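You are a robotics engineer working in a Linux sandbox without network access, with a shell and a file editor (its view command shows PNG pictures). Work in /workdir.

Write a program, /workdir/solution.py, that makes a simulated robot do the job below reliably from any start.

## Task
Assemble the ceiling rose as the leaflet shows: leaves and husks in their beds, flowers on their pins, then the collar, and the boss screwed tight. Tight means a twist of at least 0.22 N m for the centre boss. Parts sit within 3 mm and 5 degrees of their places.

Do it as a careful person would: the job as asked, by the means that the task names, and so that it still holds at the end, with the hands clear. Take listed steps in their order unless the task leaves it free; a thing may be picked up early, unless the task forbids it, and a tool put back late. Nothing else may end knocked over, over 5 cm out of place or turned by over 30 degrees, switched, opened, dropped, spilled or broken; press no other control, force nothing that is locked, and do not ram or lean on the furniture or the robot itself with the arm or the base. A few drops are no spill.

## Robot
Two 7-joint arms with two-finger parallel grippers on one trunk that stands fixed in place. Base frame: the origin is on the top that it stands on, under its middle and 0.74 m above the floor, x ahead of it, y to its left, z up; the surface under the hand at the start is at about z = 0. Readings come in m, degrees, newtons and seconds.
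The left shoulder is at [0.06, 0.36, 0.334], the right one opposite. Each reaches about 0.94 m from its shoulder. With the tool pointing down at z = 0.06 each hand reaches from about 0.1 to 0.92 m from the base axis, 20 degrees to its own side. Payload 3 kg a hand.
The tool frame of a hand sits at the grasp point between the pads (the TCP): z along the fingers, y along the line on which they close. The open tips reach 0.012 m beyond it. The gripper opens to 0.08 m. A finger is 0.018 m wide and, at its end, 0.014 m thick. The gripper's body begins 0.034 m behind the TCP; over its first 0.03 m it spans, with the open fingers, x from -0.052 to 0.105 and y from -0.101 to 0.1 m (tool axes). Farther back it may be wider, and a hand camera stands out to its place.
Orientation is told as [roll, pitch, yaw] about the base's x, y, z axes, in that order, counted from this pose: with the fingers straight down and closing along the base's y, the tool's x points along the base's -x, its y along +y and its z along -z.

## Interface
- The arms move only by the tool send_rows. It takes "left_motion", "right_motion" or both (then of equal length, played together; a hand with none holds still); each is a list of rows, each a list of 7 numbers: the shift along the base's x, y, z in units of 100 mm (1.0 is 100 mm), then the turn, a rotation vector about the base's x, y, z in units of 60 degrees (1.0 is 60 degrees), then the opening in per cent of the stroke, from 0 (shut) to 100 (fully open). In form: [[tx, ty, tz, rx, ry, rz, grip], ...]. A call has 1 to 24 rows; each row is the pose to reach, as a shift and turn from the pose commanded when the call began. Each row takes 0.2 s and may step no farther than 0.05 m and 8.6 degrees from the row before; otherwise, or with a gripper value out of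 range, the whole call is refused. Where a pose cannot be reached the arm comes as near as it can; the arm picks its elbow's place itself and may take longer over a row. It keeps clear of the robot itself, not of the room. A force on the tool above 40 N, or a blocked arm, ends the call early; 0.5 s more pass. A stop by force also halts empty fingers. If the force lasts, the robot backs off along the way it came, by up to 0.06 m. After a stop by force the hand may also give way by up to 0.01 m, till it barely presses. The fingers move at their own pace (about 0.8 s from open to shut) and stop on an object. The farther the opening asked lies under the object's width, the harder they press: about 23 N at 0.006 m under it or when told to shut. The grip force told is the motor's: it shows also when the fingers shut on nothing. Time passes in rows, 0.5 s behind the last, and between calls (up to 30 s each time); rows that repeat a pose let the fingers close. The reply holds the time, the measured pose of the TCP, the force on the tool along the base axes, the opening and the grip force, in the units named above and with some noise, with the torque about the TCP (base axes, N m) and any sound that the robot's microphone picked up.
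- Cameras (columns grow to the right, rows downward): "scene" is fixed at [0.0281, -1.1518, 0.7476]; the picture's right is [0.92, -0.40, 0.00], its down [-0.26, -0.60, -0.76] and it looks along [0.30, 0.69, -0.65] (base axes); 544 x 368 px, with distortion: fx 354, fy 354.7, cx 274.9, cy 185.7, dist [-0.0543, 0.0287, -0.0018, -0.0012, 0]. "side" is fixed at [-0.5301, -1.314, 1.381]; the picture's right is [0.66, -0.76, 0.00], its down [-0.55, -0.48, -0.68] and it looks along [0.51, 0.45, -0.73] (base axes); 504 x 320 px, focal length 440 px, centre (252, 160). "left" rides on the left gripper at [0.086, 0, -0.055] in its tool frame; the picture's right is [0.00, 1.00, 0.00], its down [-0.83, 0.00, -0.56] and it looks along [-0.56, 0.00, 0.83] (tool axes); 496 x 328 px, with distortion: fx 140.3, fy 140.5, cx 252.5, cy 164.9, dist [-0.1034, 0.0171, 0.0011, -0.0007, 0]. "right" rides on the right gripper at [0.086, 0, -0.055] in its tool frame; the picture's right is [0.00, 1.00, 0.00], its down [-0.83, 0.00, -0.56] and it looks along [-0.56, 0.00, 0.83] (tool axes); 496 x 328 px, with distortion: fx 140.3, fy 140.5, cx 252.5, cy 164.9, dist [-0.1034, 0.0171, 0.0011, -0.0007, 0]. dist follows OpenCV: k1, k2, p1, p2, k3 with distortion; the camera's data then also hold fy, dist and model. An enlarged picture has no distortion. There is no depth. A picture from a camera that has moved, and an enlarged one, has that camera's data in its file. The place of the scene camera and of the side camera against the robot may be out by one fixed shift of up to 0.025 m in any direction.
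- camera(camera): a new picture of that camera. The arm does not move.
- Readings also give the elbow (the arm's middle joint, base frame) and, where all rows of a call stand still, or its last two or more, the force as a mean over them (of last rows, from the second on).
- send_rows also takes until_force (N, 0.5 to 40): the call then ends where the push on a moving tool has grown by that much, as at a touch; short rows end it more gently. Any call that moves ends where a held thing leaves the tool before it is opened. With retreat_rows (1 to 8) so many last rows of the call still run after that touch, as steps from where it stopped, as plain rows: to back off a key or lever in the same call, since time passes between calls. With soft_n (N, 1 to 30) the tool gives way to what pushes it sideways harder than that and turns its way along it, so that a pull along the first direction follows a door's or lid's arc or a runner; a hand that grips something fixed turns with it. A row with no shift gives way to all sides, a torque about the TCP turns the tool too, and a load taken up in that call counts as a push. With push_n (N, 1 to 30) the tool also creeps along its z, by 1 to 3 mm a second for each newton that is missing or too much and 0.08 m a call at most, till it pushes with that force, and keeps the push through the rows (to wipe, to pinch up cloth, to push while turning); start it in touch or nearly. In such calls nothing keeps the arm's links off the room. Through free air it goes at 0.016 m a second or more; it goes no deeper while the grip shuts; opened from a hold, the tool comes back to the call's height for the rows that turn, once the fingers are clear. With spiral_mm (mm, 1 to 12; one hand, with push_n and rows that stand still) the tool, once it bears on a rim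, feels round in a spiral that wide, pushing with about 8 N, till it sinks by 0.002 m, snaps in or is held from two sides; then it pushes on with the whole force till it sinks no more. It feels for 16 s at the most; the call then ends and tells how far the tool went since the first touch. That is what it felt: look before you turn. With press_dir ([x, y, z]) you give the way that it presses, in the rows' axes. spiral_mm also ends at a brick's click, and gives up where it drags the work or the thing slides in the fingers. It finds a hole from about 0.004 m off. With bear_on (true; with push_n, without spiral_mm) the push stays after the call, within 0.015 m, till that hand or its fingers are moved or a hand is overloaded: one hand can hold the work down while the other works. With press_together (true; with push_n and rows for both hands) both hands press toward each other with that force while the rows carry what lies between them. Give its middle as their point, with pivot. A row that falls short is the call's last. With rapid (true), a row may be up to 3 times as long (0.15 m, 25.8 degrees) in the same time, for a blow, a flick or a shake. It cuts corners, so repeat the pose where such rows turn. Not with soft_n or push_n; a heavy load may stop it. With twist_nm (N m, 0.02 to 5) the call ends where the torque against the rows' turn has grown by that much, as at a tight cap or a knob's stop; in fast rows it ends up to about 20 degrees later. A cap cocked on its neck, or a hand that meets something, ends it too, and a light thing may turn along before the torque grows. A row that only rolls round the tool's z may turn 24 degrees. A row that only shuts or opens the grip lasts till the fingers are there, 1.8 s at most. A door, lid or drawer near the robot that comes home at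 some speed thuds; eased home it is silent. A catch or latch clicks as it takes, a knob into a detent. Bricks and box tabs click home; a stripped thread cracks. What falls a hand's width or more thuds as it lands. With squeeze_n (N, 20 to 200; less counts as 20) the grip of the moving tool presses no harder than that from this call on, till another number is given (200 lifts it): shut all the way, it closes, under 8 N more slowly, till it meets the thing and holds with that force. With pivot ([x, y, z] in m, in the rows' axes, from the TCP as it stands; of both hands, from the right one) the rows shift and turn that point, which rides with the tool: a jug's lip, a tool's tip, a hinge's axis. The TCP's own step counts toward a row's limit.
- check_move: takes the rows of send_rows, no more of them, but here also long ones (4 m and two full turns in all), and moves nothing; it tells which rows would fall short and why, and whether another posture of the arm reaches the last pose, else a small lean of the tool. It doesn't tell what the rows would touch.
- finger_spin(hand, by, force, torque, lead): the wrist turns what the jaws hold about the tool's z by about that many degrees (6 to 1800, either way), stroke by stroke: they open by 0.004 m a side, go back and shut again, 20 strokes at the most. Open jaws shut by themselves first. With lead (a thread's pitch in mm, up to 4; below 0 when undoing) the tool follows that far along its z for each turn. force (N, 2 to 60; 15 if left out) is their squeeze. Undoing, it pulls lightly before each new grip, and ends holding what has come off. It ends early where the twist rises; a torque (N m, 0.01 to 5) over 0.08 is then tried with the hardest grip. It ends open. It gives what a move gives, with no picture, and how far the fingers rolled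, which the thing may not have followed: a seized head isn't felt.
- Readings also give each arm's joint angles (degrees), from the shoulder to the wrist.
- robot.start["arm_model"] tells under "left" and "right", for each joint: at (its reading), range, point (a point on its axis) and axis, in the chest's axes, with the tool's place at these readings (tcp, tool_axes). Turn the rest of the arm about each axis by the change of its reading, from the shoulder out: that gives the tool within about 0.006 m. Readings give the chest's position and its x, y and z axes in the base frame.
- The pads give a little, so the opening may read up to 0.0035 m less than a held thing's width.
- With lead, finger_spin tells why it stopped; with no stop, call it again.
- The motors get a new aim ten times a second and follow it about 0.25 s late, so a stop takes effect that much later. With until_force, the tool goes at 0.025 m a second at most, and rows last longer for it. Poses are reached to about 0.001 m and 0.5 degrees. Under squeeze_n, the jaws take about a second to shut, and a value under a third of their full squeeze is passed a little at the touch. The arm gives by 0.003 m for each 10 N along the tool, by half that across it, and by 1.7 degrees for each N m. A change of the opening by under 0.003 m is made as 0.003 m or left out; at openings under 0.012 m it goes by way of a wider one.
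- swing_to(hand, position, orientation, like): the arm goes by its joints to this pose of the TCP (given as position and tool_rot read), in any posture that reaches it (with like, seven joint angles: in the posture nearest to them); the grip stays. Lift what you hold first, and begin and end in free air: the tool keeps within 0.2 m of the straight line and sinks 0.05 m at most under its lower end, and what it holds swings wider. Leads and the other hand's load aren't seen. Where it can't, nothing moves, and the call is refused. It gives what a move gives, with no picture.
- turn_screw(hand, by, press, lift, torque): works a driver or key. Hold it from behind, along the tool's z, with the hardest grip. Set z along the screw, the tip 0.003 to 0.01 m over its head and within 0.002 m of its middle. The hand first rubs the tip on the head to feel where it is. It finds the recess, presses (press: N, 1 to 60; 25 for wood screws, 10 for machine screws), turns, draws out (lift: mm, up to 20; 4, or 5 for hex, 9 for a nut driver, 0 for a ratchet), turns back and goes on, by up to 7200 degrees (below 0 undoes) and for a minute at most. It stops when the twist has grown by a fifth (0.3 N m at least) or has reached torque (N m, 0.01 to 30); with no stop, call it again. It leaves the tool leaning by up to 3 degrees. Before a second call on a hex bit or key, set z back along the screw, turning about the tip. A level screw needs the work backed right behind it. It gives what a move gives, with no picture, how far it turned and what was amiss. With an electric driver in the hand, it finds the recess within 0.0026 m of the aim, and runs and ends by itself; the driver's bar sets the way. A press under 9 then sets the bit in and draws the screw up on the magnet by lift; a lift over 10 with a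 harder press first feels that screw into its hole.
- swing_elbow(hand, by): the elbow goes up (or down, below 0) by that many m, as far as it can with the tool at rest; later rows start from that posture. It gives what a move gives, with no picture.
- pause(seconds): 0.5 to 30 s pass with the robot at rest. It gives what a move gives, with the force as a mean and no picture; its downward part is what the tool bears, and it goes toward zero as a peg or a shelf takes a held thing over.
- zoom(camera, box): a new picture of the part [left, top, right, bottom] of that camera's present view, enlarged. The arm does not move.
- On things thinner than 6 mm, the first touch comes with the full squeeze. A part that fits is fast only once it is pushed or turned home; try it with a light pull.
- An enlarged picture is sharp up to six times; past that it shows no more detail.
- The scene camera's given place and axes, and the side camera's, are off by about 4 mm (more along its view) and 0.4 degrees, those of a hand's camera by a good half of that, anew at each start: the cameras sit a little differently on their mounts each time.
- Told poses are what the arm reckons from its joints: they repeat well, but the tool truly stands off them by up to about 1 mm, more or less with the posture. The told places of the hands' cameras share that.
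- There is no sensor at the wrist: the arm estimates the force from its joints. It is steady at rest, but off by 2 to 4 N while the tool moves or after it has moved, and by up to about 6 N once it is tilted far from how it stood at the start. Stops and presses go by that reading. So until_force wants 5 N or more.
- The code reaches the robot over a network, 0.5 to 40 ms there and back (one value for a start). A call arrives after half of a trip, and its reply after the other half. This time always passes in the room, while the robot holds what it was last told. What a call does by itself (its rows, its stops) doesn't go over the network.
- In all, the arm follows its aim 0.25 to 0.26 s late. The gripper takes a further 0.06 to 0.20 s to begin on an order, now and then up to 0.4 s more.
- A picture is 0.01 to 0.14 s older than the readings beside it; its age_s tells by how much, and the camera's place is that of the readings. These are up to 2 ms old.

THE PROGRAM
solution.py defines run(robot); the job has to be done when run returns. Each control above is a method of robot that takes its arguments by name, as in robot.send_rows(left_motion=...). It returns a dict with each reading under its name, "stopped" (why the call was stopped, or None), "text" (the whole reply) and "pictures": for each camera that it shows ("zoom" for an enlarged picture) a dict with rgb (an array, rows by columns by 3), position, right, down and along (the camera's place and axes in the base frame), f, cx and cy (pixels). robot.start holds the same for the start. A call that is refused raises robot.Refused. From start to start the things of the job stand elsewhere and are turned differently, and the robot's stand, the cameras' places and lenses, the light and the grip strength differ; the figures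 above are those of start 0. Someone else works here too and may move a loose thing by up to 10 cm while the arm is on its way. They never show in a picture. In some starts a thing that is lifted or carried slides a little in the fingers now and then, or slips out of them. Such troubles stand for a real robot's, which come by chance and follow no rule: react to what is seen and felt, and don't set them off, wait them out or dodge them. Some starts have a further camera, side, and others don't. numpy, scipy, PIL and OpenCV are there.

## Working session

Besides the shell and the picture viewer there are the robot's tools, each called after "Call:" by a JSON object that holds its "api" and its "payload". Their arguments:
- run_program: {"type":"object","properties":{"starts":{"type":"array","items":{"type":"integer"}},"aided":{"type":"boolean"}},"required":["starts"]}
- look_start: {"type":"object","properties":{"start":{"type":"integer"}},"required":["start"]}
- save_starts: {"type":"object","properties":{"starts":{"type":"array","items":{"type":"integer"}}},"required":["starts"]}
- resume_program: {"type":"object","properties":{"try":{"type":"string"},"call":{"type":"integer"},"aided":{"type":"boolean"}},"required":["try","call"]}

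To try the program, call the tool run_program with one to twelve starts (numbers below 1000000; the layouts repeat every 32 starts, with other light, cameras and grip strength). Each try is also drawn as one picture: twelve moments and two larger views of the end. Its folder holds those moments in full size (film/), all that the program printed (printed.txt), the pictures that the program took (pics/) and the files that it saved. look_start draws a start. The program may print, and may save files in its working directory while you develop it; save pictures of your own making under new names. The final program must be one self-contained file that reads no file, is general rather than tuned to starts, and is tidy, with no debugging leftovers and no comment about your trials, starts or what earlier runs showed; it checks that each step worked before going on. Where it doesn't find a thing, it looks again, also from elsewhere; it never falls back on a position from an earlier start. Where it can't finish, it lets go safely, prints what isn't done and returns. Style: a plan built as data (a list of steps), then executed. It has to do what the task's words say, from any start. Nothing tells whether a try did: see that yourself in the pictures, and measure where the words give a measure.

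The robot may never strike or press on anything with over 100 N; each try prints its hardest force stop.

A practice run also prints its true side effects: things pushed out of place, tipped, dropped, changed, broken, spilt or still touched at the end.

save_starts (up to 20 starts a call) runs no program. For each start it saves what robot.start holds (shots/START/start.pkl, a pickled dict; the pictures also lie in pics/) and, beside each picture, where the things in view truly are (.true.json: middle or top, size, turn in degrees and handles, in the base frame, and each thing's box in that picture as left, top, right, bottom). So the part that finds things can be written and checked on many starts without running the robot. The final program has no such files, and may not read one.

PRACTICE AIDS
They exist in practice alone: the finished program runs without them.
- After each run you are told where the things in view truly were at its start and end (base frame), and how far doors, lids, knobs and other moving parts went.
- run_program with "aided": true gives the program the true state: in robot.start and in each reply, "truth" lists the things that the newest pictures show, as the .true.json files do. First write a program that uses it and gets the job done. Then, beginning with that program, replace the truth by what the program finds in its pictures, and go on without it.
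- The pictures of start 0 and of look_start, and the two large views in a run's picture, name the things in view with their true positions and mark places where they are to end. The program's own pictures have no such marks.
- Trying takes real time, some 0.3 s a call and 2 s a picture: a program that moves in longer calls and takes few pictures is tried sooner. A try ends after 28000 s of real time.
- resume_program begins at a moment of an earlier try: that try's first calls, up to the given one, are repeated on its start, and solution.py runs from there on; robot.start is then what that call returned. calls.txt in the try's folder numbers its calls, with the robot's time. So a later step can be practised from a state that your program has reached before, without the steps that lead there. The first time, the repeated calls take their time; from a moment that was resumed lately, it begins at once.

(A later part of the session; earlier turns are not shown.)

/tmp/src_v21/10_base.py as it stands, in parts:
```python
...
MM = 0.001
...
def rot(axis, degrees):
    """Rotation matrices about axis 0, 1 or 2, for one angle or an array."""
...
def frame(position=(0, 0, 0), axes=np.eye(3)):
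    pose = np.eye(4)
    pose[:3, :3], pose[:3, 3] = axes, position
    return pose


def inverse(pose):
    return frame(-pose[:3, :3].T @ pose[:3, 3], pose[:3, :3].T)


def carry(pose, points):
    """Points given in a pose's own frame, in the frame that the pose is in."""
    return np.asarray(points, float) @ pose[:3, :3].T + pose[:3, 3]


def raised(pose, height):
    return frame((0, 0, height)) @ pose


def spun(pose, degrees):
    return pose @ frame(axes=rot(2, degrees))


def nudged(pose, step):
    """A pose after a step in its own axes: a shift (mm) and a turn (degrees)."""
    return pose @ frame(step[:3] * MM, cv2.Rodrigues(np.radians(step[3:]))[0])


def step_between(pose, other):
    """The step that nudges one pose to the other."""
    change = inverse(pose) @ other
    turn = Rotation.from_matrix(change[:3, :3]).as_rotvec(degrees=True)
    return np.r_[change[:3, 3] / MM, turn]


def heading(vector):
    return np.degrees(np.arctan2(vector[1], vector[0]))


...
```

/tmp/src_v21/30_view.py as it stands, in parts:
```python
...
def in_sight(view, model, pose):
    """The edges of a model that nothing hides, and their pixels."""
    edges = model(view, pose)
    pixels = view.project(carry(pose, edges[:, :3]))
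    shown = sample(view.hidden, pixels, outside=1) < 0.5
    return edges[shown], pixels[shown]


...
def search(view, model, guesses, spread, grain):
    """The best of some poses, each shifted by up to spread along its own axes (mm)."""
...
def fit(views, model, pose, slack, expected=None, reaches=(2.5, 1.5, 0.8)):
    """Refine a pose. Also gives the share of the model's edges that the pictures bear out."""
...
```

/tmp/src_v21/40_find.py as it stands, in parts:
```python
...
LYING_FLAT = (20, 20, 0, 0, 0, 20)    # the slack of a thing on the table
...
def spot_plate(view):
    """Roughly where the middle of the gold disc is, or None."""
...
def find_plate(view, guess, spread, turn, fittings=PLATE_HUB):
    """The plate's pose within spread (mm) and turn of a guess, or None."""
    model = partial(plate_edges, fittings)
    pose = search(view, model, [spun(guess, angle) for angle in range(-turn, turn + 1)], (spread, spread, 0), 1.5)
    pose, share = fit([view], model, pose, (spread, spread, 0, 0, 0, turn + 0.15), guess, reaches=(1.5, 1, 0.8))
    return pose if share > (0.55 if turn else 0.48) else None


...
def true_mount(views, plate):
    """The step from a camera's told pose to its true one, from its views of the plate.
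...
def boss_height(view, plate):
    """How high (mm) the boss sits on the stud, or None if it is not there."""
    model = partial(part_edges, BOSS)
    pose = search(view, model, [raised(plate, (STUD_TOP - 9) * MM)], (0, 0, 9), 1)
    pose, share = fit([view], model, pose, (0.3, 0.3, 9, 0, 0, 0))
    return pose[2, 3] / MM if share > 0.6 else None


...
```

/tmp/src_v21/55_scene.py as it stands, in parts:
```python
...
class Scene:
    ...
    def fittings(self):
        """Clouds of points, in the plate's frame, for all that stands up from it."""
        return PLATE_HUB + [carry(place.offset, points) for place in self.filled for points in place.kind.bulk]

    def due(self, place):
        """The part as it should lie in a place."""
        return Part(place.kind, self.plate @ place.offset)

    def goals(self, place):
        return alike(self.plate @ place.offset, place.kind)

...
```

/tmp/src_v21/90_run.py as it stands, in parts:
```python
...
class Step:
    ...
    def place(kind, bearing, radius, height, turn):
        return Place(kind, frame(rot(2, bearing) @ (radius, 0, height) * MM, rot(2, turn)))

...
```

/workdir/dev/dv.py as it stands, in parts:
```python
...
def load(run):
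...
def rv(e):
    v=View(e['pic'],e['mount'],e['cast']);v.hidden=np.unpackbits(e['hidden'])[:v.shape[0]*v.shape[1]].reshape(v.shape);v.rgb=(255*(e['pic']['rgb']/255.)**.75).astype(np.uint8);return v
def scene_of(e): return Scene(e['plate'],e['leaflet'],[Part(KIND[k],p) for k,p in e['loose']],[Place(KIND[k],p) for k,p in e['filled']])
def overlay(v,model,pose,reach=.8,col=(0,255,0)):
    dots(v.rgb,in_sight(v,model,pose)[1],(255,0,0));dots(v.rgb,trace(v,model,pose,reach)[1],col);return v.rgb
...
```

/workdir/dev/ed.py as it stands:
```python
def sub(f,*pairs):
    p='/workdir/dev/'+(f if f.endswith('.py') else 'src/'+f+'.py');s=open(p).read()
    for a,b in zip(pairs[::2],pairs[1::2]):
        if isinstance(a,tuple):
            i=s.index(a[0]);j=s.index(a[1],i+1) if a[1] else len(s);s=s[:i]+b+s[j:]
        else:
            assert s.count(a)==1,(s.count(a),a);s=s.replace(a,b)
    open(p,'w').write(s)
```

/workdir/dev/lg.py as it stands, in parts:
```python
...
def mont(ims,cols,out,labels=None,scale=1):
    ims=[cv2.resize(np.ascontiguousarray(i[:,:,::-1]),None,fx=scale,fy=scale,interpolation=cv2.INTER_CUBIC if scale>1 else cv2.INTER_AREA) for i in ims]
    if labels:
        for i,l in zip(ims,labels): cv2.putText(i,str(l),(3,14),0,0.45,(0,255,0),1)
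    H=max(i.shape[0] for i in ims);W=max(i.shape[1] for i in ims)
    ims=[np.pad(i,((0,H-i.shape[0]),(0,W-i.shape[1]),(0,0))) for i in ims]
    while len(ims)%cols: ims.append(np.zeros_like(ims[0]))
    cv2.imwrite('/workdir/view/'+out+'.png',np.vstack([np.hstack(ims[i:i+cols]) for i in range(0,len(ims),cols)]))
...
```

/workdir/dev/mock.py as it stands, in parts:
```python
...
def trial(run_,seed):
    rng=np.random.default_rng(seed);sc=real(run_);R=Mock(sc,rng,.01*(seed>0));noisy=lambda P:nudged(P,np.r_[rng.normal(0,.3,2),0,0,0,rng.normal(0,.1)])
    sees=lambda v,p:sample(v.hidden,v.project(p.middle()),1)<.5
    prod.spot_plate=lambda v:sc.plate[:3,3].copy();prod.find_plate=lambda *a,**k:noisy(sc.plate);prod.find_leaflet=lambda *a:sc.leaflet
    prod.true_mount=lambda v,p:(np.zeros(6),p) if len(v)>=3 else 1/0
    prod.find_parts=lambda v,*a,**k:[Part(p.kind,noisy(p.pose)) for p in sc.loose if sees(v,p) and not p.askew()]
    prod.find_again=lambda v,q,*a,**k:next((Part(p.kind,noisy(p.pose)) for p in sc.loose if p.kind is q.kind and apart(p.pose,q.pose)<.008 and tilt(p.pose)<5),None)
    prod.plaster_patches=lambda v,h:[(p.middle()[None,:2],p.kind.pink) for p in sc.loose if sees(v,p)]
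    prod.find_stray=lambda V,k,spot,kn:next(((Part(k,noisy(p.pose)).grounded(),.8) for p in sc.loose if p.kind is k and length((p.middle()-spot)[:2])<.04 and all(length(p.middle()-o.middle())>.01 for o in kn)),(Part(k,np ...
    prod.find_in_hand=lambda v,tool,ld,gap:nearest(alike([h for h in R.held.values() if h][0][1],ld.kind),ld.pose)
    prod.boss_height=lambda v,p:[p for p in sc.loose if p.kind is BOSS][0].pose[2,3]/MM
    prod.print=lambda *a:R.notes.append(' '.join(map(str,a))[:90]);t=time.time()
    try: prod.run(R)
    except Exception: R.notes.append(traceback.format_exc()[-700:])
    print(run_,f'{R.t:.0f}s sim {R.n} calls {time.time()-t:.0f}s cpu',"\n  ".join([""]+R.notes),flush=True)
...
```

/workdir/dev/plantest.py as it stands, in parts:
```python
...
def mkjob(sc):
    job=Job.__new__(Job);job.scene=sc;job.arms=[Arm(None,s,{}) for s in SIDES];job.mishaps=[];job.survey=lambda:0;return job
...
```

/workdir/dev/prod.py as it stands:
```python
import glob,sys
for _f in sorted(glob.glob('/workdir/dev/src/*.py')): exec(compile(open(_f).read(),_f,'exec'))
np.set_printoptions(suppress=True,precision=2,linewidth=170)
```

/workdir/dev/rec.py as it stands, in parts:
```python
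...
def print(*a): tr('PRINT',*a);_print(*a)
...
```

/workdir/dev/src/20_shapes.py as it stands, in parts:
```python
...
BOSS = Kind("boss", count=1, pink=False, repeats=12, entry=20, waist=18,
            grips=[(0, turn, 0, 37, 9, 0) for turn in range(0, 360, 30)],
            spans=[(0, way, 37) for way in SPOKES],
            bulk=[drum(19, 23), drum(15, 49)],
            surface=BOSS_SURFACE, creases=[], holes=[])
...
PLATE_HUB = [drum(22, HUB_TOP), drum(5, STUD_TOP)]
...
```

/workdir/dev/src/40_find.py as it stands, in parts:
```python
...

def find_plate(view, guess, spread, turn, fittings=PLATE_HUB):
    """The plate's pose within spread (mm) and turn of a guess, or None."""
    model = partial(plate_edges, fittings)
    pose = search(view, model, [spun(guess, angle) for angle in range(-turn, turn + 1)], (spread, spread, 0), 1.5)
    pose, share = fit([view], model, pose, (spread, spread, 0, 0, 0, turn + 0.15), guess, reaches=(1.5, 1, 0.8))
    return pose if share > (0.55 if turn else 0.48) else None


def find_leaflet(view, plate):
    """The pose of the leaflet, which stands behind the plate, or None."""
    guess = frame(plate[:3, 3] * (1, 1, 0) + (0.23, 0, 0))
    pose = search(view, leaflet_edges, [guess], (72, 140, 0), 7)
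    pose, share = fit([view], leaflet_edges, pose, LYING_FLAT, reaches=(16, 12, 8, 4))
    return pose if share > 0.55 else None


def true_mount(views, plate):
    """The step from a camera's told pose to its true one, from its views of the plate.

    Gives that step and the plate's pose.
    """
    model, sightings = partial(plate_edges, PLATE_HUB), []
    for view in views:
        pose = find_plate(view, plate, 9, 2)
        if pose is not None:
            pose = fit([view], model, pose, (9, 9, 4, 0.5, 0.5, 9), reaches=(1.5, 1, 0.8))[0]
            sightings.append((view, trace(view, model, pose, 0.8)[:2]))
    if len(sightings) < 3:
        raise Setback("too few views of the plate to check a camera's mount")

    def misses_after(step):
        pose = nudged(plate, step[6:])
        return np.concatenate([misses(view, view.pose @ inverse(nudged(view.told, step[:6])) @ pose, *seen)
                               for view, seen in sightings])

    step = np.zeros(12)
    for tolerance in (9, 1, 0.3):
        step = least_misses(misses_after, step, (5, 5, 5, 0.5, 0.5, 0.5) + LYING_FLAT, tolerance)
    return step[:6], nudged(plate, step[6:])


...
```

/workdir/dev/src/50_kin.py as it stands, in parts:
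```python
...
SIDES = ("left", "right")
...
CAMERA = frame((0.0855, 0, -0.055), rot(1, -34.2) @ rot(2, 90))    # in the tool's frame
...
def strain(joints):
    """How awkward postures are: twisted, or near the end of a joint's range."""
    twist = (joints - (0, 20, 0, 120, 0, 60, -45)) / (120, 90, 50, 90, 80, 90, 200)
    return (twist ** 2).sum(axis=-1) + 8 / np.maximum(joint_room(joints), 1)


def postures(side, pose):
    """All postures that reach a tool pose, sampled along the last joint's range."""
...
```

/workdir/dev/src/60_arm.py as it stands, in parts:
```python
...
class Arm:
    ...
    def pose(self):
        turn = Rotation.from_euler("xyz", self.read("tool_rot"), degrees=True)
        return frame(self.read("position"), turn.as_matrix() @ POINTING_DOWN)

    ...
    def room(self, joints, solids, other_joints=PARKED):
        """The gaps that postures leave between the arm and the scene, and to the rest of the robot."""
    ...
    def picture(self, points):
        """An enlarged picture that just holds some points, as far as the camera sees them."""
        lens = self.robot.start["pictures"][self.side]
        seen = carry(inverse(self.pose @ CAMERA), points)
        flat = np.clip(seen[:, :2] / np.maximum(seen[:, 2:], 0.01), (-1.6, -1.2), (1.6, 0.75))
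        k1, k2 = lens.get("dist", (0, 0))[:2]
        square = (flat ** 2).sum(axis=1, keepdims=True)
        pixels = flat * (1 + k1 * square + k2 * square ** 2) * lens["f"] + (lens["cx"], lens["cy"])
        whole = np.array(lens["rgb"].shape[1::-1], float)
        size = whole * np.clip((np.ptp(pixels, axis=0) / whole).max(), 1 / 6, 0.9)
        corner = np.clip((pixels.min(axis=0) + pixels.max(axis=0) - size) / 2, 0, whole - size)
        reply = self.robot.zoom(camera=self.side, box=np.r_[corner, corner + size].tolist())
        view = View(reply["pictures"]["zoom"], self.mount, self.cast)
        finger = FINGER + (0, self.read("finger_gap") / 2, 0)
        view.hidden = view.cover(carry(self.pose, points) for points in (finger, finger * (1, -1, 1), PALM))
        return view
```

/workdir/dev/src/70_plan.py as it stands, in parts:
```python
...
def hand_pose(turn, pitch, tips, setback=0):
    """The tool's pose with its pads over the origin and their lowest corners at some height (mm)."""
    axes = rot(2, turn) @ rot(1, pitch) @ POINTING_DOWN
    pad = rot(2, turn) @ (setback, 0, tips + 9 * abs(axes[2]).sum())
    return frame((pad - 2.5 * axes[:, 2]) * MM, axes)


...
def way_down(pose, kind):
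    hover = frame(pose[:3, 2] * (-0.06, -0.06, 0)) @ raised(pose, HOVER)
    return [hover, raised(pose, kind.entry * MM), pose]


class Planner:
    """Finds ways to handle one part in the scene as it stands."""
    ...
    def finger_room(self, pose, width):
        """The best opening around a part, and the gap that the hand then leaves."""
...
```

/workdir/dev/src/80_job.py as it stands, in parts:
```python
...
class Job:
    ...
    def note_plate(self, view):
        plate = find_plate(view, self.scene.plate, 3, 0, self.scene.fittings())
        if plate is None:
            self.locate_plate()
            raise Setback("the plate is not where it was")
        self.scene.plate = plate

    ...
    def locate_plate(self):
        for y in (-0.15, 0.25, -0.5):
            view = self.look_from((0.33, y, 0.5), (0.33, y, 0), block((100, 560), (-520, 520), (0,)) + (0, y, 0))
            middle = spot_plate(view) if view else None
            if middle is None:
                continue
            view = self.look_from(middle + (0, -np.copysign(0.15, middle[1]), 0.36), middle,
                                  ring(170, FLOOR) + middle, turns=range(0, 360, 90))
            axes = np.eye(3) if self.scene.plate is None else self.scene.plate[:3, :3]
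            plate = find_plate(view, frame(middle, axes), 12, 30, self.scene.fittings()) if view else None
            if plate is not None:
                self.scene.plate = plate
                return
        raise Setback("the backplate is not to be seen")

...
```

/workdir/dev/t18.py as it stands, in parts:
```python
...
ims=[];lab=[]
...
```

```bash
cd /workdir/dev; export OMP_NUM_THREADS=1; cat > t30.py <<'E'
from plantest import *
np.set_printoptions(precision=0)
L=load('022_start10');sc=scene_of(L[-1]);job=mkjob(sc);place=sc.filled[-1];boss=sc.due(place);print(place.kind.name,sc.leaflet[:2,3]/MM,sc.plate[:2,3]/MM)
P=Planner(replace(sc,filled=sc.filled[:-1]),boss,[])
for arm in job.arms:
  for T in sc.goals(place)@hand_pose(0,0,9):
    Q=postures(arm.side,T)
    if not len(Q): continue
    q=Q[np.argsort(strain(Q))][0];H=postures(arm.side,way_down(T,BOSS)[0])
    print(arm.side,round(heading(T[:,0])),len(Q),len(H),q,f'{strain(q):.1f} fing {P.finger_room(T,.037)[1]/MM:.0f}',np.array(arm.room(q,P.solids))/MM,np.max(arm.room(Q,P.solids)[1])/MM//1,len(H) and np.max(arm.room(H,P.solids)[1])/MM//1)
E
python t30.py; cat ../runs/022_start12/trace.txt | cut -c1-150; python - <<'E'
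from dv import *
L=load('022_start12')
for i,e in enumerate(L):
    if 'check_camera' in e['tag'] and e['side']=='right' and i<14:
        v=rv(e);print(i,v.pose[:3,3]/MM//1,find_plate(v,e['plate'],9,2) is not None)
E
```

```text
collar [ 527. -416.] [ 322. -411.]
right -150 38 4 [ 93.  30. -78. 170.  84.  30. -96.] 6.4 fing 13 [25. 25.] 25.0 -1.0
right -120 38 4 [  93.   30.  -78.  170.   84.   30. -126.] 6.5 fing 13 [25. 25.] 25.0 -1.0
right -90 38 4 [-113.   27.   77.  170.  -82.   26.  -46.] 6.7 fing 13 [ 25. -18.] 25.0 -1.0
right -60 38 4 [-113.   27.   77.  170.  -82.   26.  -76.] 6.7 fing 13 [ 25. -18.] 25.0 -1.0
right -30 20 2 [-113.   27.   77.  170.  -82.   26. -106.] 6.8 fing 13 [ 25. -18.] 25.0 -25.0
right 0 26 2 [-113.   27.   77.  170.  -82.   26. -136.] 6.9 fing 13 [ 25. -18.] 25.0 -25.0
right 30 38 4 [ 93.  30. -78. 170.  84.  30.  84.] 6.8 fing 13 [25. 25.] 25.0 -1.0
right 60 38 4 [ 93.  30. -78. 170.  84.  30.  54.] 6.6 fing 13 [25. 25.] 25.0 -1.0
right 90 20 2 [ 93.  30. -78. 170.  84.  30.  24.] 6.5 fing 13 [25. 25.] 25.0 -1.0
right 120 38 4 [ 93.  30. -78. 170.  84.  30.  -6.] 6.4 fing 13 [25. 25.] 25.0 -1.0
right 150 38 4 [ 93.  30. -78. 170.  84.  30. -36.] 6.4 fing 13 [25. 25.] 25.0 -1.0
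right 180 38 4 [ 93.  30. -78. 170.  84.  30. -66.] 6.4 fing 13 [25. 25.] 25.0 -1.0
3s #3 REFUSED swing_to it found no way there; nothing moved [ 10. -55.   0. 100.   0. 110. -45.]
9s #9 REFUSED swing_to it found no way there; nothing moved [ 10. -55.   0. 100.   0. 110. -45.]
53s #35 mount left [0.11, -2.21, 0.0, -0.12, 0.07, 0.02] [341.5 189.4] 26.98
53s #36 REFUSED swing_to it found no way there; nothing moved [ 10. -55.   0. 100.   0. 110. -45.]
83s #56 PRINT check the right camera: too few views of the plate to check a camera's mount
109s #74 PRINT check the right camera: too few views of the plate to check a camera's mount
135s #92 PRINT check the right camera: too few views of the plate to check a camera's mount
141s #94 PRINT Not done: check the right camera; measure the leaflet; find the parts; fit leaf 1; fit leaf 2; fit leaf 3; fit leaf 4; fit leaf 5; fit 
141s #94 cpu 11
9 [341.  89. 220.] False
10 [462.  69. 260.] False
11 [421. 189. 420.] False
12 [341. 289. 220.] False
13 [341.  19. 260.] False
```

```bash
cd /workdir/dev; export OMP_NUM_THREADS=1; cat src/30_view.py; cat > t31.py <<'E'
from dv import *
L=load('022_start12');ims=[];lab=[]
for i in (5,9,10,11,12,13):
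    e=L[i];v=rv(e);model=partial(plate_edges,PLATE_HUB);guess=e['plate']
    pose=search(v,model,[spun(guess,a) for a in range(-2,3)],(9,9,0),1.5);pose,share=fit([v],model,pose,(9,9,0,0,0,2.15),guess,reaches=(1.5,1,.8))
    p2,s2=fit([v],model,pose,(9,9,4,.5,.5,9),reaches=(3,2,1.5,1,.8))
    print(i,step_between(guess,pose),round(share,2),step_between(guess,p2),round(s2,2));ims.append(overlay(v,model,pose));lab.append(str(i))
mont(ims,3,'a',lab)
E
python t31.py
```

```text
# ------------------------------------------------------------------ pictures

TINT = np.float32([1, -1.67, 0.67])
DARK = 8


class View:
    """An enlarged picture of a hand camera, with the camera's pose.

    Its tint is a mix of colours that light and shadow hardly change. It is high
    on pink plaster and low on gold, and near zero on wood and white plaster.
    """

    def __init__(self, picture, mount, cast):
        self.told = frame(picture["position"], np.c_[picture["right"], picture["down"], picture["along"]])
        self.pose = nudged(self.told, mount)
        self.focal, self.centre = picture["f"], np.array([picture["cx"], picture["cy"]])
        self.colours = rgb = cv2.GaussianBlur(picture["rgb"].astype(np.float32), (0, 0), 0.7) + 3
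        self.shape = rgb.shape[:2]
        self.light, self.blue = np.log(rgb.sum(axis=2)), np.log(rgb[..., 2])
        skylight = np.maximum(np.log(rgb[..., 2] / rgb[..., 0]) + 0.4, 0)
        self.tint = np.float32(np.log(rgb) @ TINT + 0.2 * skylight - cast)
        self.hidden = np.zeros(self.shape, np.uint8)    # where other things are in the way

    def project(self, points):
        seen = carry(inverse(self.pose), points)
        return self.centre + self.focal * seen[..., :2] / np.maximum(seen[..., 2:], 0.01)

    def ground(self, pixels, height=0.0):
        """The points at some height that pixels show."""
        rays = ((pixels - self.centre) / self.focal) @ self.pose[:3, :2].T + self.pose[:3, 2]
        return self.pose[:3, 3] + rays * (height - self.pose[2, 3]) / np.minimum(rays[..., 2:], -0.01)

    def pixel_size(self, point):
        """How many mm a pixel spans at a point."""
        return max(carry(inverse(self.pose), point)[2], 0.05) / self.focal / MM

    def facing(self, pose):
        """1 if the camera looks straight at a thing's top, down to -1 at its underside."""
        return unit(carry(inverse(pose), self.pose[:3, 3]))[2]

    @cached_property
    def scale(self):
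        """How many mm of the table a pixel in the middle spans."""
        return self.pixel_size(self.ground(np.array(self.shape[::-1]) / 2))

    def fill(self, polygons):
        mask = np.zeros(self.shape, np.uint8)
        for polygon in polygons:
            cv2.fillConvexPoly(mask, np.round(polygon * 16).astype(np.int32), 1, cv2.LINE_8, 4)
        return mask

    def cover(self, clouds):
        """The mask of the hulls of some clouds of points."""
        return self.fill(cv2.convexHull(np.float32(self.project(points))) for points in clouds)

    def without(self, clouds):
        """The same view, with all that some clouds of points cover counted as hidden."""
        view = copy(self)
        view.hidden = self.hidden | self.cover(clouds)
        return view

    def drops(self, blur):
        """How steeply light and tint fall along u and v, such that a plain edge gives about 1."""
        level = cv2.GaussianBlur(self.colours, (0, 0), blur + 4) + DARK
        slopes = np.gradient(cv2.GaussianBlur(self.colours, (0, 0), blur), axis=(1, 0))
        mix = -2.5 * np.hypot(blur, 1) * np.array([(1.1, 1.1, 1.1), TINT / 0.15])
        return np.dstack([cv2.transform(slope / level, mix) for slope in slopes])

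    @cached_property
    def fine_drops(self):
        return self.drops(0.7)


def sample(image, pixels, outside=0):
    """An image's values at pixel places of any array shape."""
    places = np.asarray(pixels, np.float32)
    flat = places.reshape(-1, 2)
    padded = np.resize(flat, (len(flat) // 1024 + 1, 1024, 2))
    values = cv2.remap(image.astype(np.float32, copy=False), padded, None, cv2.INTER_LINEAR,
                       borderValue=(outside,) * 4)
    return values.reshape((-1,) + image.shape[2:])[:len(flat)].reshape(places.shape[:-1] + image.shape[2:])


def morph(image, operation, pixels):
    side = int(pixels / 2) * 2 + 1
    return cv2.morphologyEx(image, operation, cv2.getStructuringElement(cv2.MORPH_ELLIPSE, (side, side)))


# ------------------------------------------------ fitting shapes to pictures
# The edges that a thing should show are rows of x, y, z in its own frame, the
# edge's normal in the picture, and what falls along that normal.

LIGHT_FALLS, TINT_FALLS, ANY_CHANGE = range(3)
OTHER_WAY = (1, 1, 1, -1, -1, 1)


def edge_rows(points, runs, change):
    return np.c_[points, unit(runs[:, ::-1] * (-1, 1)), np.full(len(points), change)]


def crease_edges(view, pose, line, change=LIGHT_FALLS):
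    ends = view.project(carry(pose, [line[:, 0], line[:, 0] + line[:, 1] * MM]))
    return edge_rows(line[:, 0], ends[1] - ends[0], change)


def outline_edges(view, pose, surface, change):
    """The edges where a surface turns away from the camera, with nothing of it behind them."""
    grid = view.project(carry(pose, surface))
    ahead = np.roll(grid, -1, axis=1)
    quads = np.stack([grid[:-1], ahead[:-1], ahead[1:], grid[1:]], axis=2)
    a, b = quads[:, :, 2] - quads[:, :, 0], quads[:, :, 3] - quads[:, :, 1]
    facing = (a[..., 0] * b[..., 1] < a[..., 1] * b[..., 0]).astype(int)
    around, upward = facing[1:] - facing[:-1], np.roll(facing, 1, axis=1) - facing
    points = np.concatenate([(surface + np.roll(surface, -1, axis=1))[1:-1][around != 0],
                             (surface[1:] + surface[:-1])[upward != 0]]) / 2
    runs = np.concatenate([((ahead - grid)[1:-1] * around[..., None])[around != 0],
                           ((grid[1:] - grid[:-1]) * upward[..., None])[upward != 0]])
    edges = edge_rows(points, runs, change)
    beyond = view.project(carry(pose, points)) + 2 * edges[:, 3:5]
    return edges[sample(view.fill(quads[facing > 0]), beyond) < 0.5]


def part_edges(kind, view, pose):
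    edges = [outline_edges(view, pose, kind.surface, ANY_CHANGE)]
    if view.facing(pose) > 0.35:
        edges += [crease_edges(view, pose, line, ANY_CHANGE) for line in kind.creases]
        edges += [crease_edges(view, pose, line) for line in kind.holes]
    elif view.facing(pose) < -0.35:
        edges += [crease_edges(view, pose, line * (1, -1, 0)) for line in kind.holes]
    return np.concatenate(edges)


def held_edges(kind, offset, gap, view, pose):
    """A part's edges in a frame between the fingers, in which it has the pose offset, but for those behind them."""
    edges = part_edges(kind, view, pose @ offset)
    edges[:, :3] = carry(offset, edges[:, :3])
    return edges[(abs(edges[:, 1]) < gap / 2 + 2 * MM) | (edges[:, 0] > 12 * MM)]


def wall_edges(view, pose, feet, height):
    """The tops and feet of those walls that face the camera: they look dark."""
    sight = unit(carry(inverse(pose), view.pose[:3, 3]) - feet[:, 0])
    feet = feet[np.cross(sight, feet[:, 1])[:, 2] > 0.2]
    rise = np.array([0, 0, height / 2 * MM, 0, 0, 0])
    middles = crease_edges(view, pose, feet) + rise
    halves = view.project(carry(pose, feet[:, 0])) - view.project(carry(pose, middles[:, :3]))
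    blurred = rise * np.maximum(1.4 / abs((halves * middles[:, 3:5]).sum(axis=1, keepdims=True)), 1)
    return np.concatenate([middles + blurred, (middles - blurred) * OTHER_WAY])


def plate_edges(fittings, view, pose):
    """The plate's edges, but for those behind some clouds of points that ride on it."""
    edges = np.concatenate([
        wall_edges(view, pose, OUTER_FEET, RIM_TOP - FLOOR), wall_edges(view, pose, INNER_FEET, 2.8),
        outline_edges(view, pose, PLATE_SURFACE, TINT_FALLS) * OTHER_WAY,
        *[outline_edges(view, pose, PIN_SURFACE + pin, ANY_CHANGE) for pin in PINS]])
    covered = view.cover(carry(pose, points) for points in fittings)
    return edges[sample(covered, view.project(carry(pose, edges[:, :3]))) < 0.5]


def leaflet_edges(view, pose):
    return crease_edges(view, pose, LEAFLET_RIM)


def in_sight(view, model, pose):
    """The edges of a model that nothing hides, and their pixels."""
    edges = model(view, pose)
    pixels = view.project(carry(pose, edges[:, :3]))
    shown = sample(view.hidden, pixels, outside=1) < 0.5
    return edges[shown], pixels[shown]


def contrast(drops, edges, pixels):
    """How plainly the picture shows each edge at some pixels."""
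    slopes = sample(drops, pixels)
    light, tint = np.moveaxis(slopes[..., :2] * edges[:, 3:4] + slopes[..., 2:] * edges[:, 4:5], -1, 0)
    return np.choose(edges[:, 5].astype(int), [light, tint, np.hypot(light, 0.6 * tint) - 0.2])


def trace(view, model, pose, reach):
    """Find a model's edges within reach (mm) of where they should be.

    Gives the edges found, their pixels, and their share of those in sight.
    """
    edges, pixels = in_sight(view, model, pose)
    offsets = np.linspace(-1, 1, 41) * max(reach / view.pixel_size(pose[:3, 3]), 1.5)
    profiles = contrast(view.fine_drops, edges, pixels + offsets[:, None, None] * edges[:, 3:5])
    peaks = profiles.argmax(axis=0)
    found = (peaks > 0) & (peaks < len(offsets) - 1) & (profiles.max(axis=0) > 0.35)
    pixels += offsets[peaks, None] * edges[:, 3:5]
    return edges[found], pixels[found], found.sum() / max(len(found), 30)


def misses(view, pose, edges, pixels):
    """How far (mm) the edges of a thing in some pose lie from their pixels."""
    offsets = view.project(carry(pose, edges[:, :3])) - pixels
    return (offsets * edges[:, 3:5]).sum(axis=1) * view.pixel_size(pose[:3, 3])


def least_misses(misses_after, step, slack, tolerance):
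    """The step that leaves the least misses, with little heed to those beyond the tolerance.

    The slack tells how large each number of the step is expected to be.
    """
    stiffness = np.maximum(slack, 1e-3) ** -2.0
    for _ in range(4):
        miss = misses_after(step)
        rates = np.array([misses_after(step + probe) - miss for probe in 0.01 * np.eye(len(step))]) / 0.01
        weights = 400 / (len(miss) + 20) / (1 + (miss / tolerance) ** 2)
        step = step - np.linalg.solve(rates * weights @ rates.T + np.diag(stiffness),
                                      rates @ (weights * miss) + stiffness * step)
    return step


def search(view, model, guesses, spread, grain):
    """The best of some poses, each shifted by up to spread along its own axes (mm)."""
    shifts = np.array(list(product(*[np.arange(-(span // grain), span // grain + 1) * grain for span in spread])))
    drops = view.drops(max(0.5 * grain / view.pixel_size(guesses[0][:3, 3]), 0.7))
    found = []
    for guess in guesses:
        edges = in_sight(view, model, guess)[0]
        plain = contrast(drops, edges, view.project(carry(guess, edges[:, :3] + shifts[:, None] * MM)))
        scores = (plain / (1 + abs(plain))).sum(axis=1) / max(len(edges), 30)
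        found.append((scores.max(), guess @ frame(shifts[scores.argmax()] * MM)))
    return max(found, key=lambda entry: entry[0])[1]


def fit(views, model, pose, slack, expected=None, reaches=(2.5, 1.5, 0.8)):
    """Refine a pose. Also gives the share of the model's edges that the pictures bear out."""
    def misses_after(trial):
        return np.concatenate([misses(view, nudged(expected, trial), *seen) for view, seen in sightings])

    expected = pose if expected is None else expected
    step = step_between(expected, pose)
    for reach in reaches:
        sightings = [(view, trace(view, model, pose, reach)[:2]) for view in views]
        step = least_misses(misses_after, step, slack, reach / 3)
        pose = nudged(expected, step)
    return pose, np.mean([trace(view, model, pose, reaches[-1])[2] for view in views])


5 [-0.97 -1.22  0.   -0.   -0.    0.03] 0.91 [-0.59 -1.11  1.28 -0.02 -0.15  0.06] 0.91
9 [ 0.82 -1.6   0.    0.   -0.   -0.1 ] 0.48 [-1.2  -5.61  9.29  0.08  0.07 -0.08] 0.95
10 [-2.59 10.01  0.   -0.    0.   -0.39] 0.31 [ 1.41  4.02 10.6   0.09  0.08 -0.07] 0.94
11 [1.19 1.67 0.   0.   0.   0.21] 0.41 [ 4.62  0.57 11.07 -0.17 -0.06 -0.11] 0.92
12 [-2.01  3.26  0.   -0.    0.   -0.15] 0.49 [ 0.2   6.94  9.19  0.08 -0.11 -0.09] 0.97
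13 [ 0.07  7.42  0.    0.   -0.    0.01] 0.47 [-3.31 -0.07 11.16  0.09 -0.02 -0.13] 0.97
```

View /workdir/view/a.png

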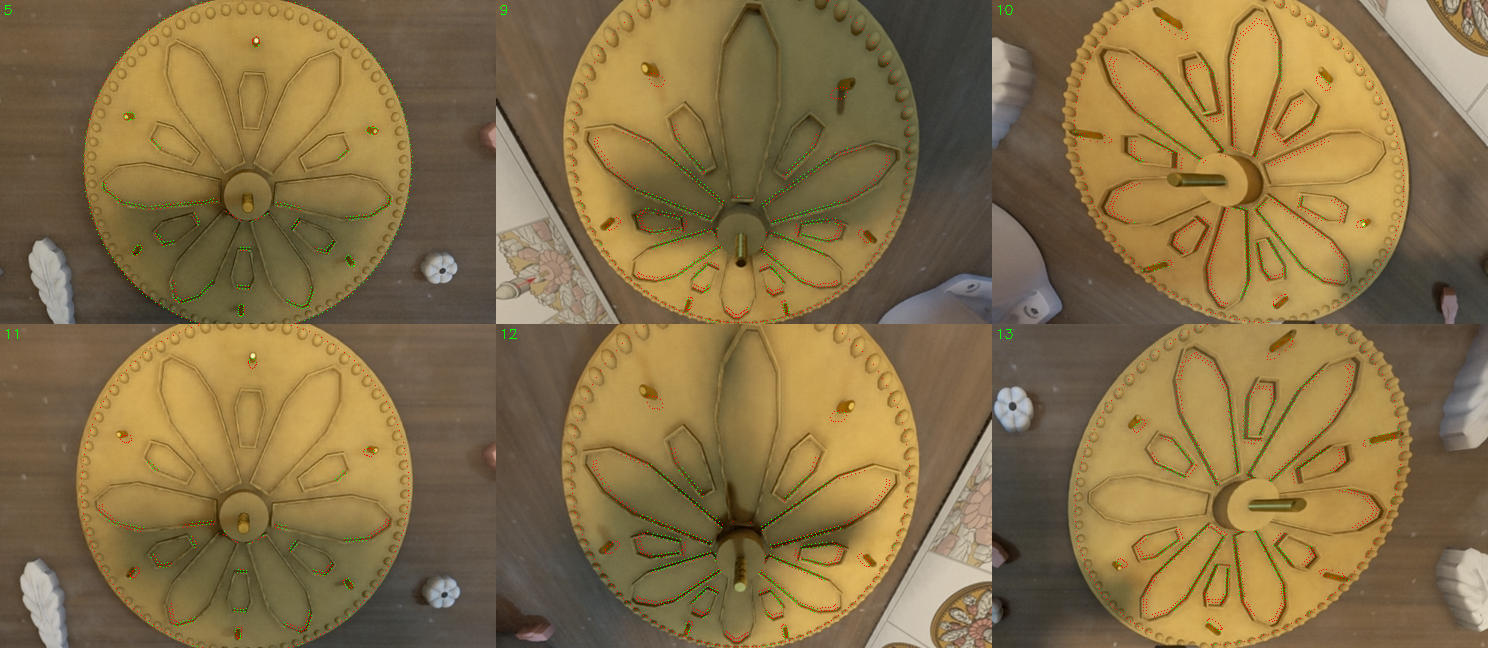

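```bash
cd /workdir/dev; export OMP_NUM_THREADS=1; cat ../runs/0{14,17,18,21,22}_*/trace.txt | grep " mount " | python -c "
import sys,re,numpy as np
M=np.array([eval(re.search(r'\[.*?\]',l).group()) for l in sys.stdin]);np.set_printoptions(precision=2,suppress=True);print(len(M),M.std(0),M.min(0),M.max(0))"
python - <<'E'
from ed import sub
sub('40_find',('def find_plate(','def find_leaflet'),'''def find_plate(view, guess, turn, fittings=PLATE_HUB):
    """The plate's pose near a guess, or None. To a camera that is not checked yet it seems lifted or sunk."""
    model = partial(plate_edges, fittings)
    guesses = [raised(spun(guess, angle), height * MM)
               for angle, height in product(range(-turn, turn + 1), range(-18, 19, 6))]
    pose = search(view, model, guesses, (20, 20, 0), 2)
    pose, share = fit([view], model, pose, (9, 9, 9, 0.5, 0.5, 9), reaches=(3, 2, 1.5, 1, 0.8))
    return pose if share > 0.55 else None


def track_plate(view, plate, fittings):
    """The plate's pose if it is within a few mm of where it was, or None."""
    model = partial(plate_edges, fittings)
    pose = search(view, model, [plate], (3, 3, 0), 1.5)
    pose, share = fit([view], model, pose, (3, 3, 0, 0, 0, 0.15), plate, reaches=(1.5, 1, 0.8))
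    return pose if share > 0.48 else None


''','''        pose = find_plate(view, plate, 9, 2)
        if pose is not None:
            pose = fit([view], model, pose, (9, 9, 4, 0.5, 0.5, 9), reaches=(1.5, 1, 0.8))[0]
''','''        pose = find_plate(view, plate, 2)
        if pose is not None:
''','(5, 5, 5, 0.5, 0.5, 0.5) + LYING_FLAT','(5, 5, 9, 0.5, 0.5, 0.5) + LYING_FLAT')
sub('80_job','find_plate(view, self.scene.plate, 3, 0, self.scene.fittings())','track_plate(view, self.scene.plate, self.scene.fittings())',
'frame(middle, axes), 12, 30, self','frame(middle, axes), 30, self',
'''            if plate is not None:
                self.scene.plate = plate
''','''            if plate is not None:
                middle = plate[:3, 3] - view.pose[:3, 2] * plate[2, 3] / view.pose[2, 2]
                self.scene.plate = frame(middle, rot(2, heading(plate[:, 0])))
''')
sub('60_arm','seen = carry(inverse(self.pose @ CAMERA), points)','seen = carry(inverse(nudged(self.pose @ CAMERA, self.mount)), points)')
sub('mock.py','prod.find_plate=lambda','prod.track_plate=prod.find_plate=lambda')
E
cat > t32.py <<'E'
from dv import *
import time
for run in sys.argv[1:]:
    L=load(run);t=time.time();e=[e for e in L if 'locate_plate' in e['tag']];mid=spot_plate(rv(e[0]));out=[run]
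    if mid is not None:
        v=rv(e[1]);p=find_plate(v,frame(mid),30);m=p[:3,3]-v.pose[:3,2]*p[2,3]/v.pose[2,2];out+=[(m/MM)[:2].round(1),round(heading(p[:,0]),1),f'{time.time()-t:.0f}s']
    for side in SIDES:
        E=[e for e in L if 'check_camera' in e['tag'] and e['side']==side][:6];mount,plate=true_mount([rv(e) for e in E],E[0]['plate'])
        out+=[(mount-L[-1]['mounts'][side])[:3].round(1),(plate[:2,3]/MM).round(1),round(heading(plate[:,0]),1)]
    print(*out,f'{time.time()-t:.0f}s',flush=True)
E
python t32.py 022_start12 022_start10 022_start23 022_start30 022_start58 021_start4
```

```text
81 [1.4  1.52 2.69 0.13 0.13 0.15] [-2.93 -4.24 -7.7  -0.28 -0.34 -0.35] [4.36 3.26 8.57 0.37 0.31 0.38]
022_start12 [339.7 191.4] 27.0 26s [ 0. -0. -0.] [341.5 189.4] 27.0 [ 2.5 -1.5 11.2] [340.9 189.9] 26.9 53s
022_start10 [ 322.8 -412.9] 29.4 29s [ 0. -0.  0.] [ 321.7 -411. ] 29.3 [ 0. -0. -0.] [ 322.  -411.3] 29.4 53s
022_start23 [353.7 -18.5] -30.1 29s [0. 0. 0.] [354.8 -15.4] 30.1 [-0.1 -0.2  0.2] [355.9 -14.8] 29.9 56s
022_start30 [352.2 100.7] -29.7 25s [ 0. -0.  0.] [353.1  99.7] 30.4 [-0. -0.  0.] [355.   98.9] 30.5 51s
022_start58 [356.7 -65.3] -30.0 26s [-0.  0.  0.] [356.1 -64.2] -29.9 [-0.  0.  0.] [355.5 -64.8] -30.1 50s
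021_start4 [ 342.3 -341.1] -28.2 25s [-0.  -0.1  0.1] [ 345.  -338.4] -28.0 [0. 0. 0.] [ 345.1 -338.9] -28.0 56s
```

```bash
cd /workdir/runs; tail -48 022_start32/trace.txt | grep -v SEATED | cut -c1-230; echo; tail -7 022_start58/trace.txt | cut -c1-200; grep -n "plate is not" 0{17,21,22}_*/trace.txt | cut -c1-110
```

```text
1126s #657 finger_spin the twist at the wrist rose to the torque asked for ['fingers rolled: 384.0', 'strokes: 6', 'stopped: the twist at the wrist rose to the torque asked for']
1188s #668 PRINT screw the boss tight: the plate is not where it was
1188s #669 REFUSED swing_to it found no way there; nothing moved [ 10. -55.   0. 100.   0. 110. -45.]
1198s #674  plate p140 [ 0.9 -0.5  0.   0.1]
1205s #679  lower True [-0.2 -0.1  0.6] F [ 0.9  3.2 -0.9]
1205s #680 finger_spin the twist at the wrist rose to the torque asked for ['fingers rolled: 17.0', 'strokes: 2', 'stopped: the twist at the wrist rose to the torque asked for']
1220s #681 finger_spin None ['fingers rolled: -360.0', 'strokes: 3']
1249s #682 finger_spin the grip shut on nothing ['fingers rolled: 441.0', 'strokes: 3', 'stopped: the grip shut on nothing']
1289s #683 finger_spin the jaws are shut, and hold nothing ['fingers rolled: 0.0', 'strokes: 0', 'stopped: the jaws are shut, and hold nothing']
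1291s #684 finger_spin the jaws are shut, and hold nothing ['fingers rolled: 0.0', 'strokes: 0', 'stopped: the jaws are shut, and hold nothing']
1293s #685 finger_spin the jaws are shut, and hold nothing ['fingers rolled: 0.0', 'strokes: 0', 'stopped: the jaws are shut, and hold nothing']
1295s #686 finger_spin the jaws are shut, and hold nothing ['fingers rolled: 0.0', 'strokes: 0', 'stopped: the jaws are shut, and hold nothing']
1297s #687 finger_spin the jaws are shut, and hold nothing ['fingers rolled: 0.0', 'strokes: 0', 'stopped: the jaws are shut, and hold nothing']
1299s #688 finger_spin the jaws are shut, and hold nothing ['fingers rolled: 0.0', 'strokes: 0', 'stopped: the jaws are shut, and hold nothing']
1301s #689 finger_spin the jaws are shut, and hold nothing ['fingers rolled: 0.0', 'strokes: 0', 'stopped: the jaws are shut, and hold nothing']
1303s #690 finger_spin the jaws are shut, and hold nothing ['fingers rolled: 0.0', 'strokes: 0', 'stopped: the jaws are shut, and hold nothing']
1305s #691 finger_spin the jaws are shut, and hold nothing ['fingers rolled: 0.0', 'strokes: 0', 'stopped: the jaws are shut, and hold nothing']
1307s #692 finger_spin the jaws are shut, and hold nothing ['fingers rolled: 0.0', 'strokes: 0', 'stopped: the jaws are shut, and hold nothing']
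1314s #696  plate p141 [-0.5  0.7  0.   0.1]
1314s #696 PRINT screw the boss tight: the boss is not tight on the collar
1321s #699  plate p142 [1.2 0.1 0.  0. ]
1328s #704  lower True [-0.1  0.5  0.4] F [-2.1 -0.7  2. ]
1328s #705 finger_spin the twist at the wrist rose to the torque asked for ['fingers rolled: 281.0', 'strokes: 4', 'stopped: the twist at the wrist rose to the torque asked for']
1364s #709  plate p143 [-0.9 -0.5  0.  -0. ]
1371s #713  plate p144 [-1.2  0.8  0.  -0. ]
1371s #714 REFUSED swing_to it found no way there; nothing moved [ 10. -55.   0. 100.   0. 110. -45.]
1376s #717 PRINT The rose is assembled.
1376s #717 cpu 85

1243s #725  SEATED flower p146 [-0.3 -1.1  0.  -0.  -0.  -0.6] 
1243s #725  SEATED flower p146 [ 0.5 -0.5 -0.  -0.  -0.   0.2] 
1243s #725  SEATED flower p146 [-0.3 -0.3 -0.  -0.  -0.  -3.6] WRONG
1243s #726 REFUSED swing_to it found no way there; nothing moved [ 10. -55.   0. 100.   0. 110. -45.]
1257s #737 PRINT check the whole rose: a flower does not sit in its place
1260s #738 PRINT Not done: check the whole rose
1260s #738 cpu 77
017_start44/trace.txt:259:995s #675 PRINT fit flower 6: the plate is not where it was
022_start23/trace.txt:14:154s #109 PRINT fit leaf 1: the plate is not where it was
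022_start30/trace.txt:16:165s #115 PRINT fit leaf 1: the plate is not where it was
022_start32/trace.txt:13:141s #102 PRINT fit leaf 1: the plate is not where it was
022_start32/trace.txt:276:1188s #668 PRINT screw the boss tight: the plate is not where it was
022_start58/trace.txt:15:152s #110 PRINT fit leaf 1: the plate is not where it was
```

```bash
cd /workdir/dev; export OMP_NUM_THREADS=1; cat > t33.py <<'E'
from dv import *
def share(v,plate,fit_):
    model=partial(plate_edges,fit_);pose=search(v,model,[plate],(3,3,0),1.5);pose,s=fit([v],model,pose,(3,3,0,0,0,.15),plate,reaches=(1.5,1,.8));return model,pose,s,len(in_sight(v,model,pose)[0])
if __name__=='__main__':
  ims=[];lab=[]
  for run in sorted(glob.glob('/workdir/runs/022_*')):
    run=run.split('/')[-1];L=load(run);out=[]
    for i,e in enumerate(L):
        if e['tag'].startswith('screw_boss'):
            v=rv(e);sc=scene_of(e);m,p,s,n=share(v,sc.plate,sc.fittings());h=boss_height(v,p);out+=[f'{i}:{s:.2f}/{n} h{h and round(h,1)}']
            if run.endswith('32') and len(ims)<3: ims.append(overlay(v,m,p));lab.append(out[-1])
    print(run,*out)
  L=load('022_start58')
  for i in (146,147,148): ims.append(rv(L[i]).rgb);lab.append(str(i))
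  mont(ims,3,'a',lab)
E
python t33.py; grep -n "SEATED flower" ../runs/022_start58/trace.txt | cut -c1-100
```

```text
022_start10
022_start11 125:0.84/216 h76.2 126:0.81/287 h67.0
022_start12
022_start23 130:0.75/269 h76.6 131:0.80/229 h67.8
022_start24 134:0.74/235 h76.2 135:0.80/265 h67.2
022_start25 145:0.76/238 h76.1 146:0.80/264 h67.1
022_start28 135:0.71/218 h76.1 136:0.69/226 h67.2
022_start30 132:0.76/211 h76.4 133:0.76/256 h67.6
022_start32 136:0.79/277 h76.6 137:0.40/257 hNone 140:0.76/276 h67.3 141:0.82/217 h67.6 142:0.78/208 h67.3 143:0.81/224 h67.5
022_start33 123:0.88/281 h76.1 124:0.85/267 h67.1
022_start35 165:0.81/225 h75.9 166:0.87/275 h66.7
022_start58 144:0.77/218 h76.3 145:0.72/263 h67.0
189:794s #528  SEATED flower p107 [ 0.  -0.5  0.  -0.  -0.   0.2] 
200:826s #551  SEATED flower p112 [ 0.1 -0.4  0.  -0.   0.  -0.7] 
210:861s #574  SEATED flower p117 [-0.3 -0.6  0.  -0.  -0.  -0.8] 
222:899s #600  SEATED flower p122 [ 0.3 -0.1  0.  -0.  -0.   0.2] 
233:933s #623  SEATED flower p127 [-0.8  0.1 -0.   0.   0.  -0.6] 
244:966s #647  SEATED flower p132 [ 0.   0.4  0.  -0.   0.  -0. ] 
258:969s #650  SEATED flower p133 [-0.6 -0.4 -0.  -0.   0.  -1.4] 
259:969s #650  SEATED flower p133 [-0.3 -0.7 -0.  -0.  -0.  -0.1] 
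260:969s #650  SEATED flower p133 [-0.8 -1.  -0.  -0.  -0.  -2.1] 
261:969s #650  SEATED flower p133 [ 0.4 -0.  -0.   0.  -0.   0.4] 
262:969s #650  SEATED flower p133 [-0.6  0.7 -0.   0.   0.  -0.9] 
263:969s #650  SEATED flower p133 [-0.5  0.9 -0.   0.   0.  -0.2] 
307:1243s #725  SEATED flower p146 [-0.3 -1.1  0.  -0.  -0.  -0.6] 
308:1243s #725  SEATED flower p146 [ 0.5 -0.5 -0.  -0.  -0.   0.2] 
309:1243s #725  SEATED flower p146 [-0.3 -0.3 -0.  -0.  -0.  -3.6] WRONG
```

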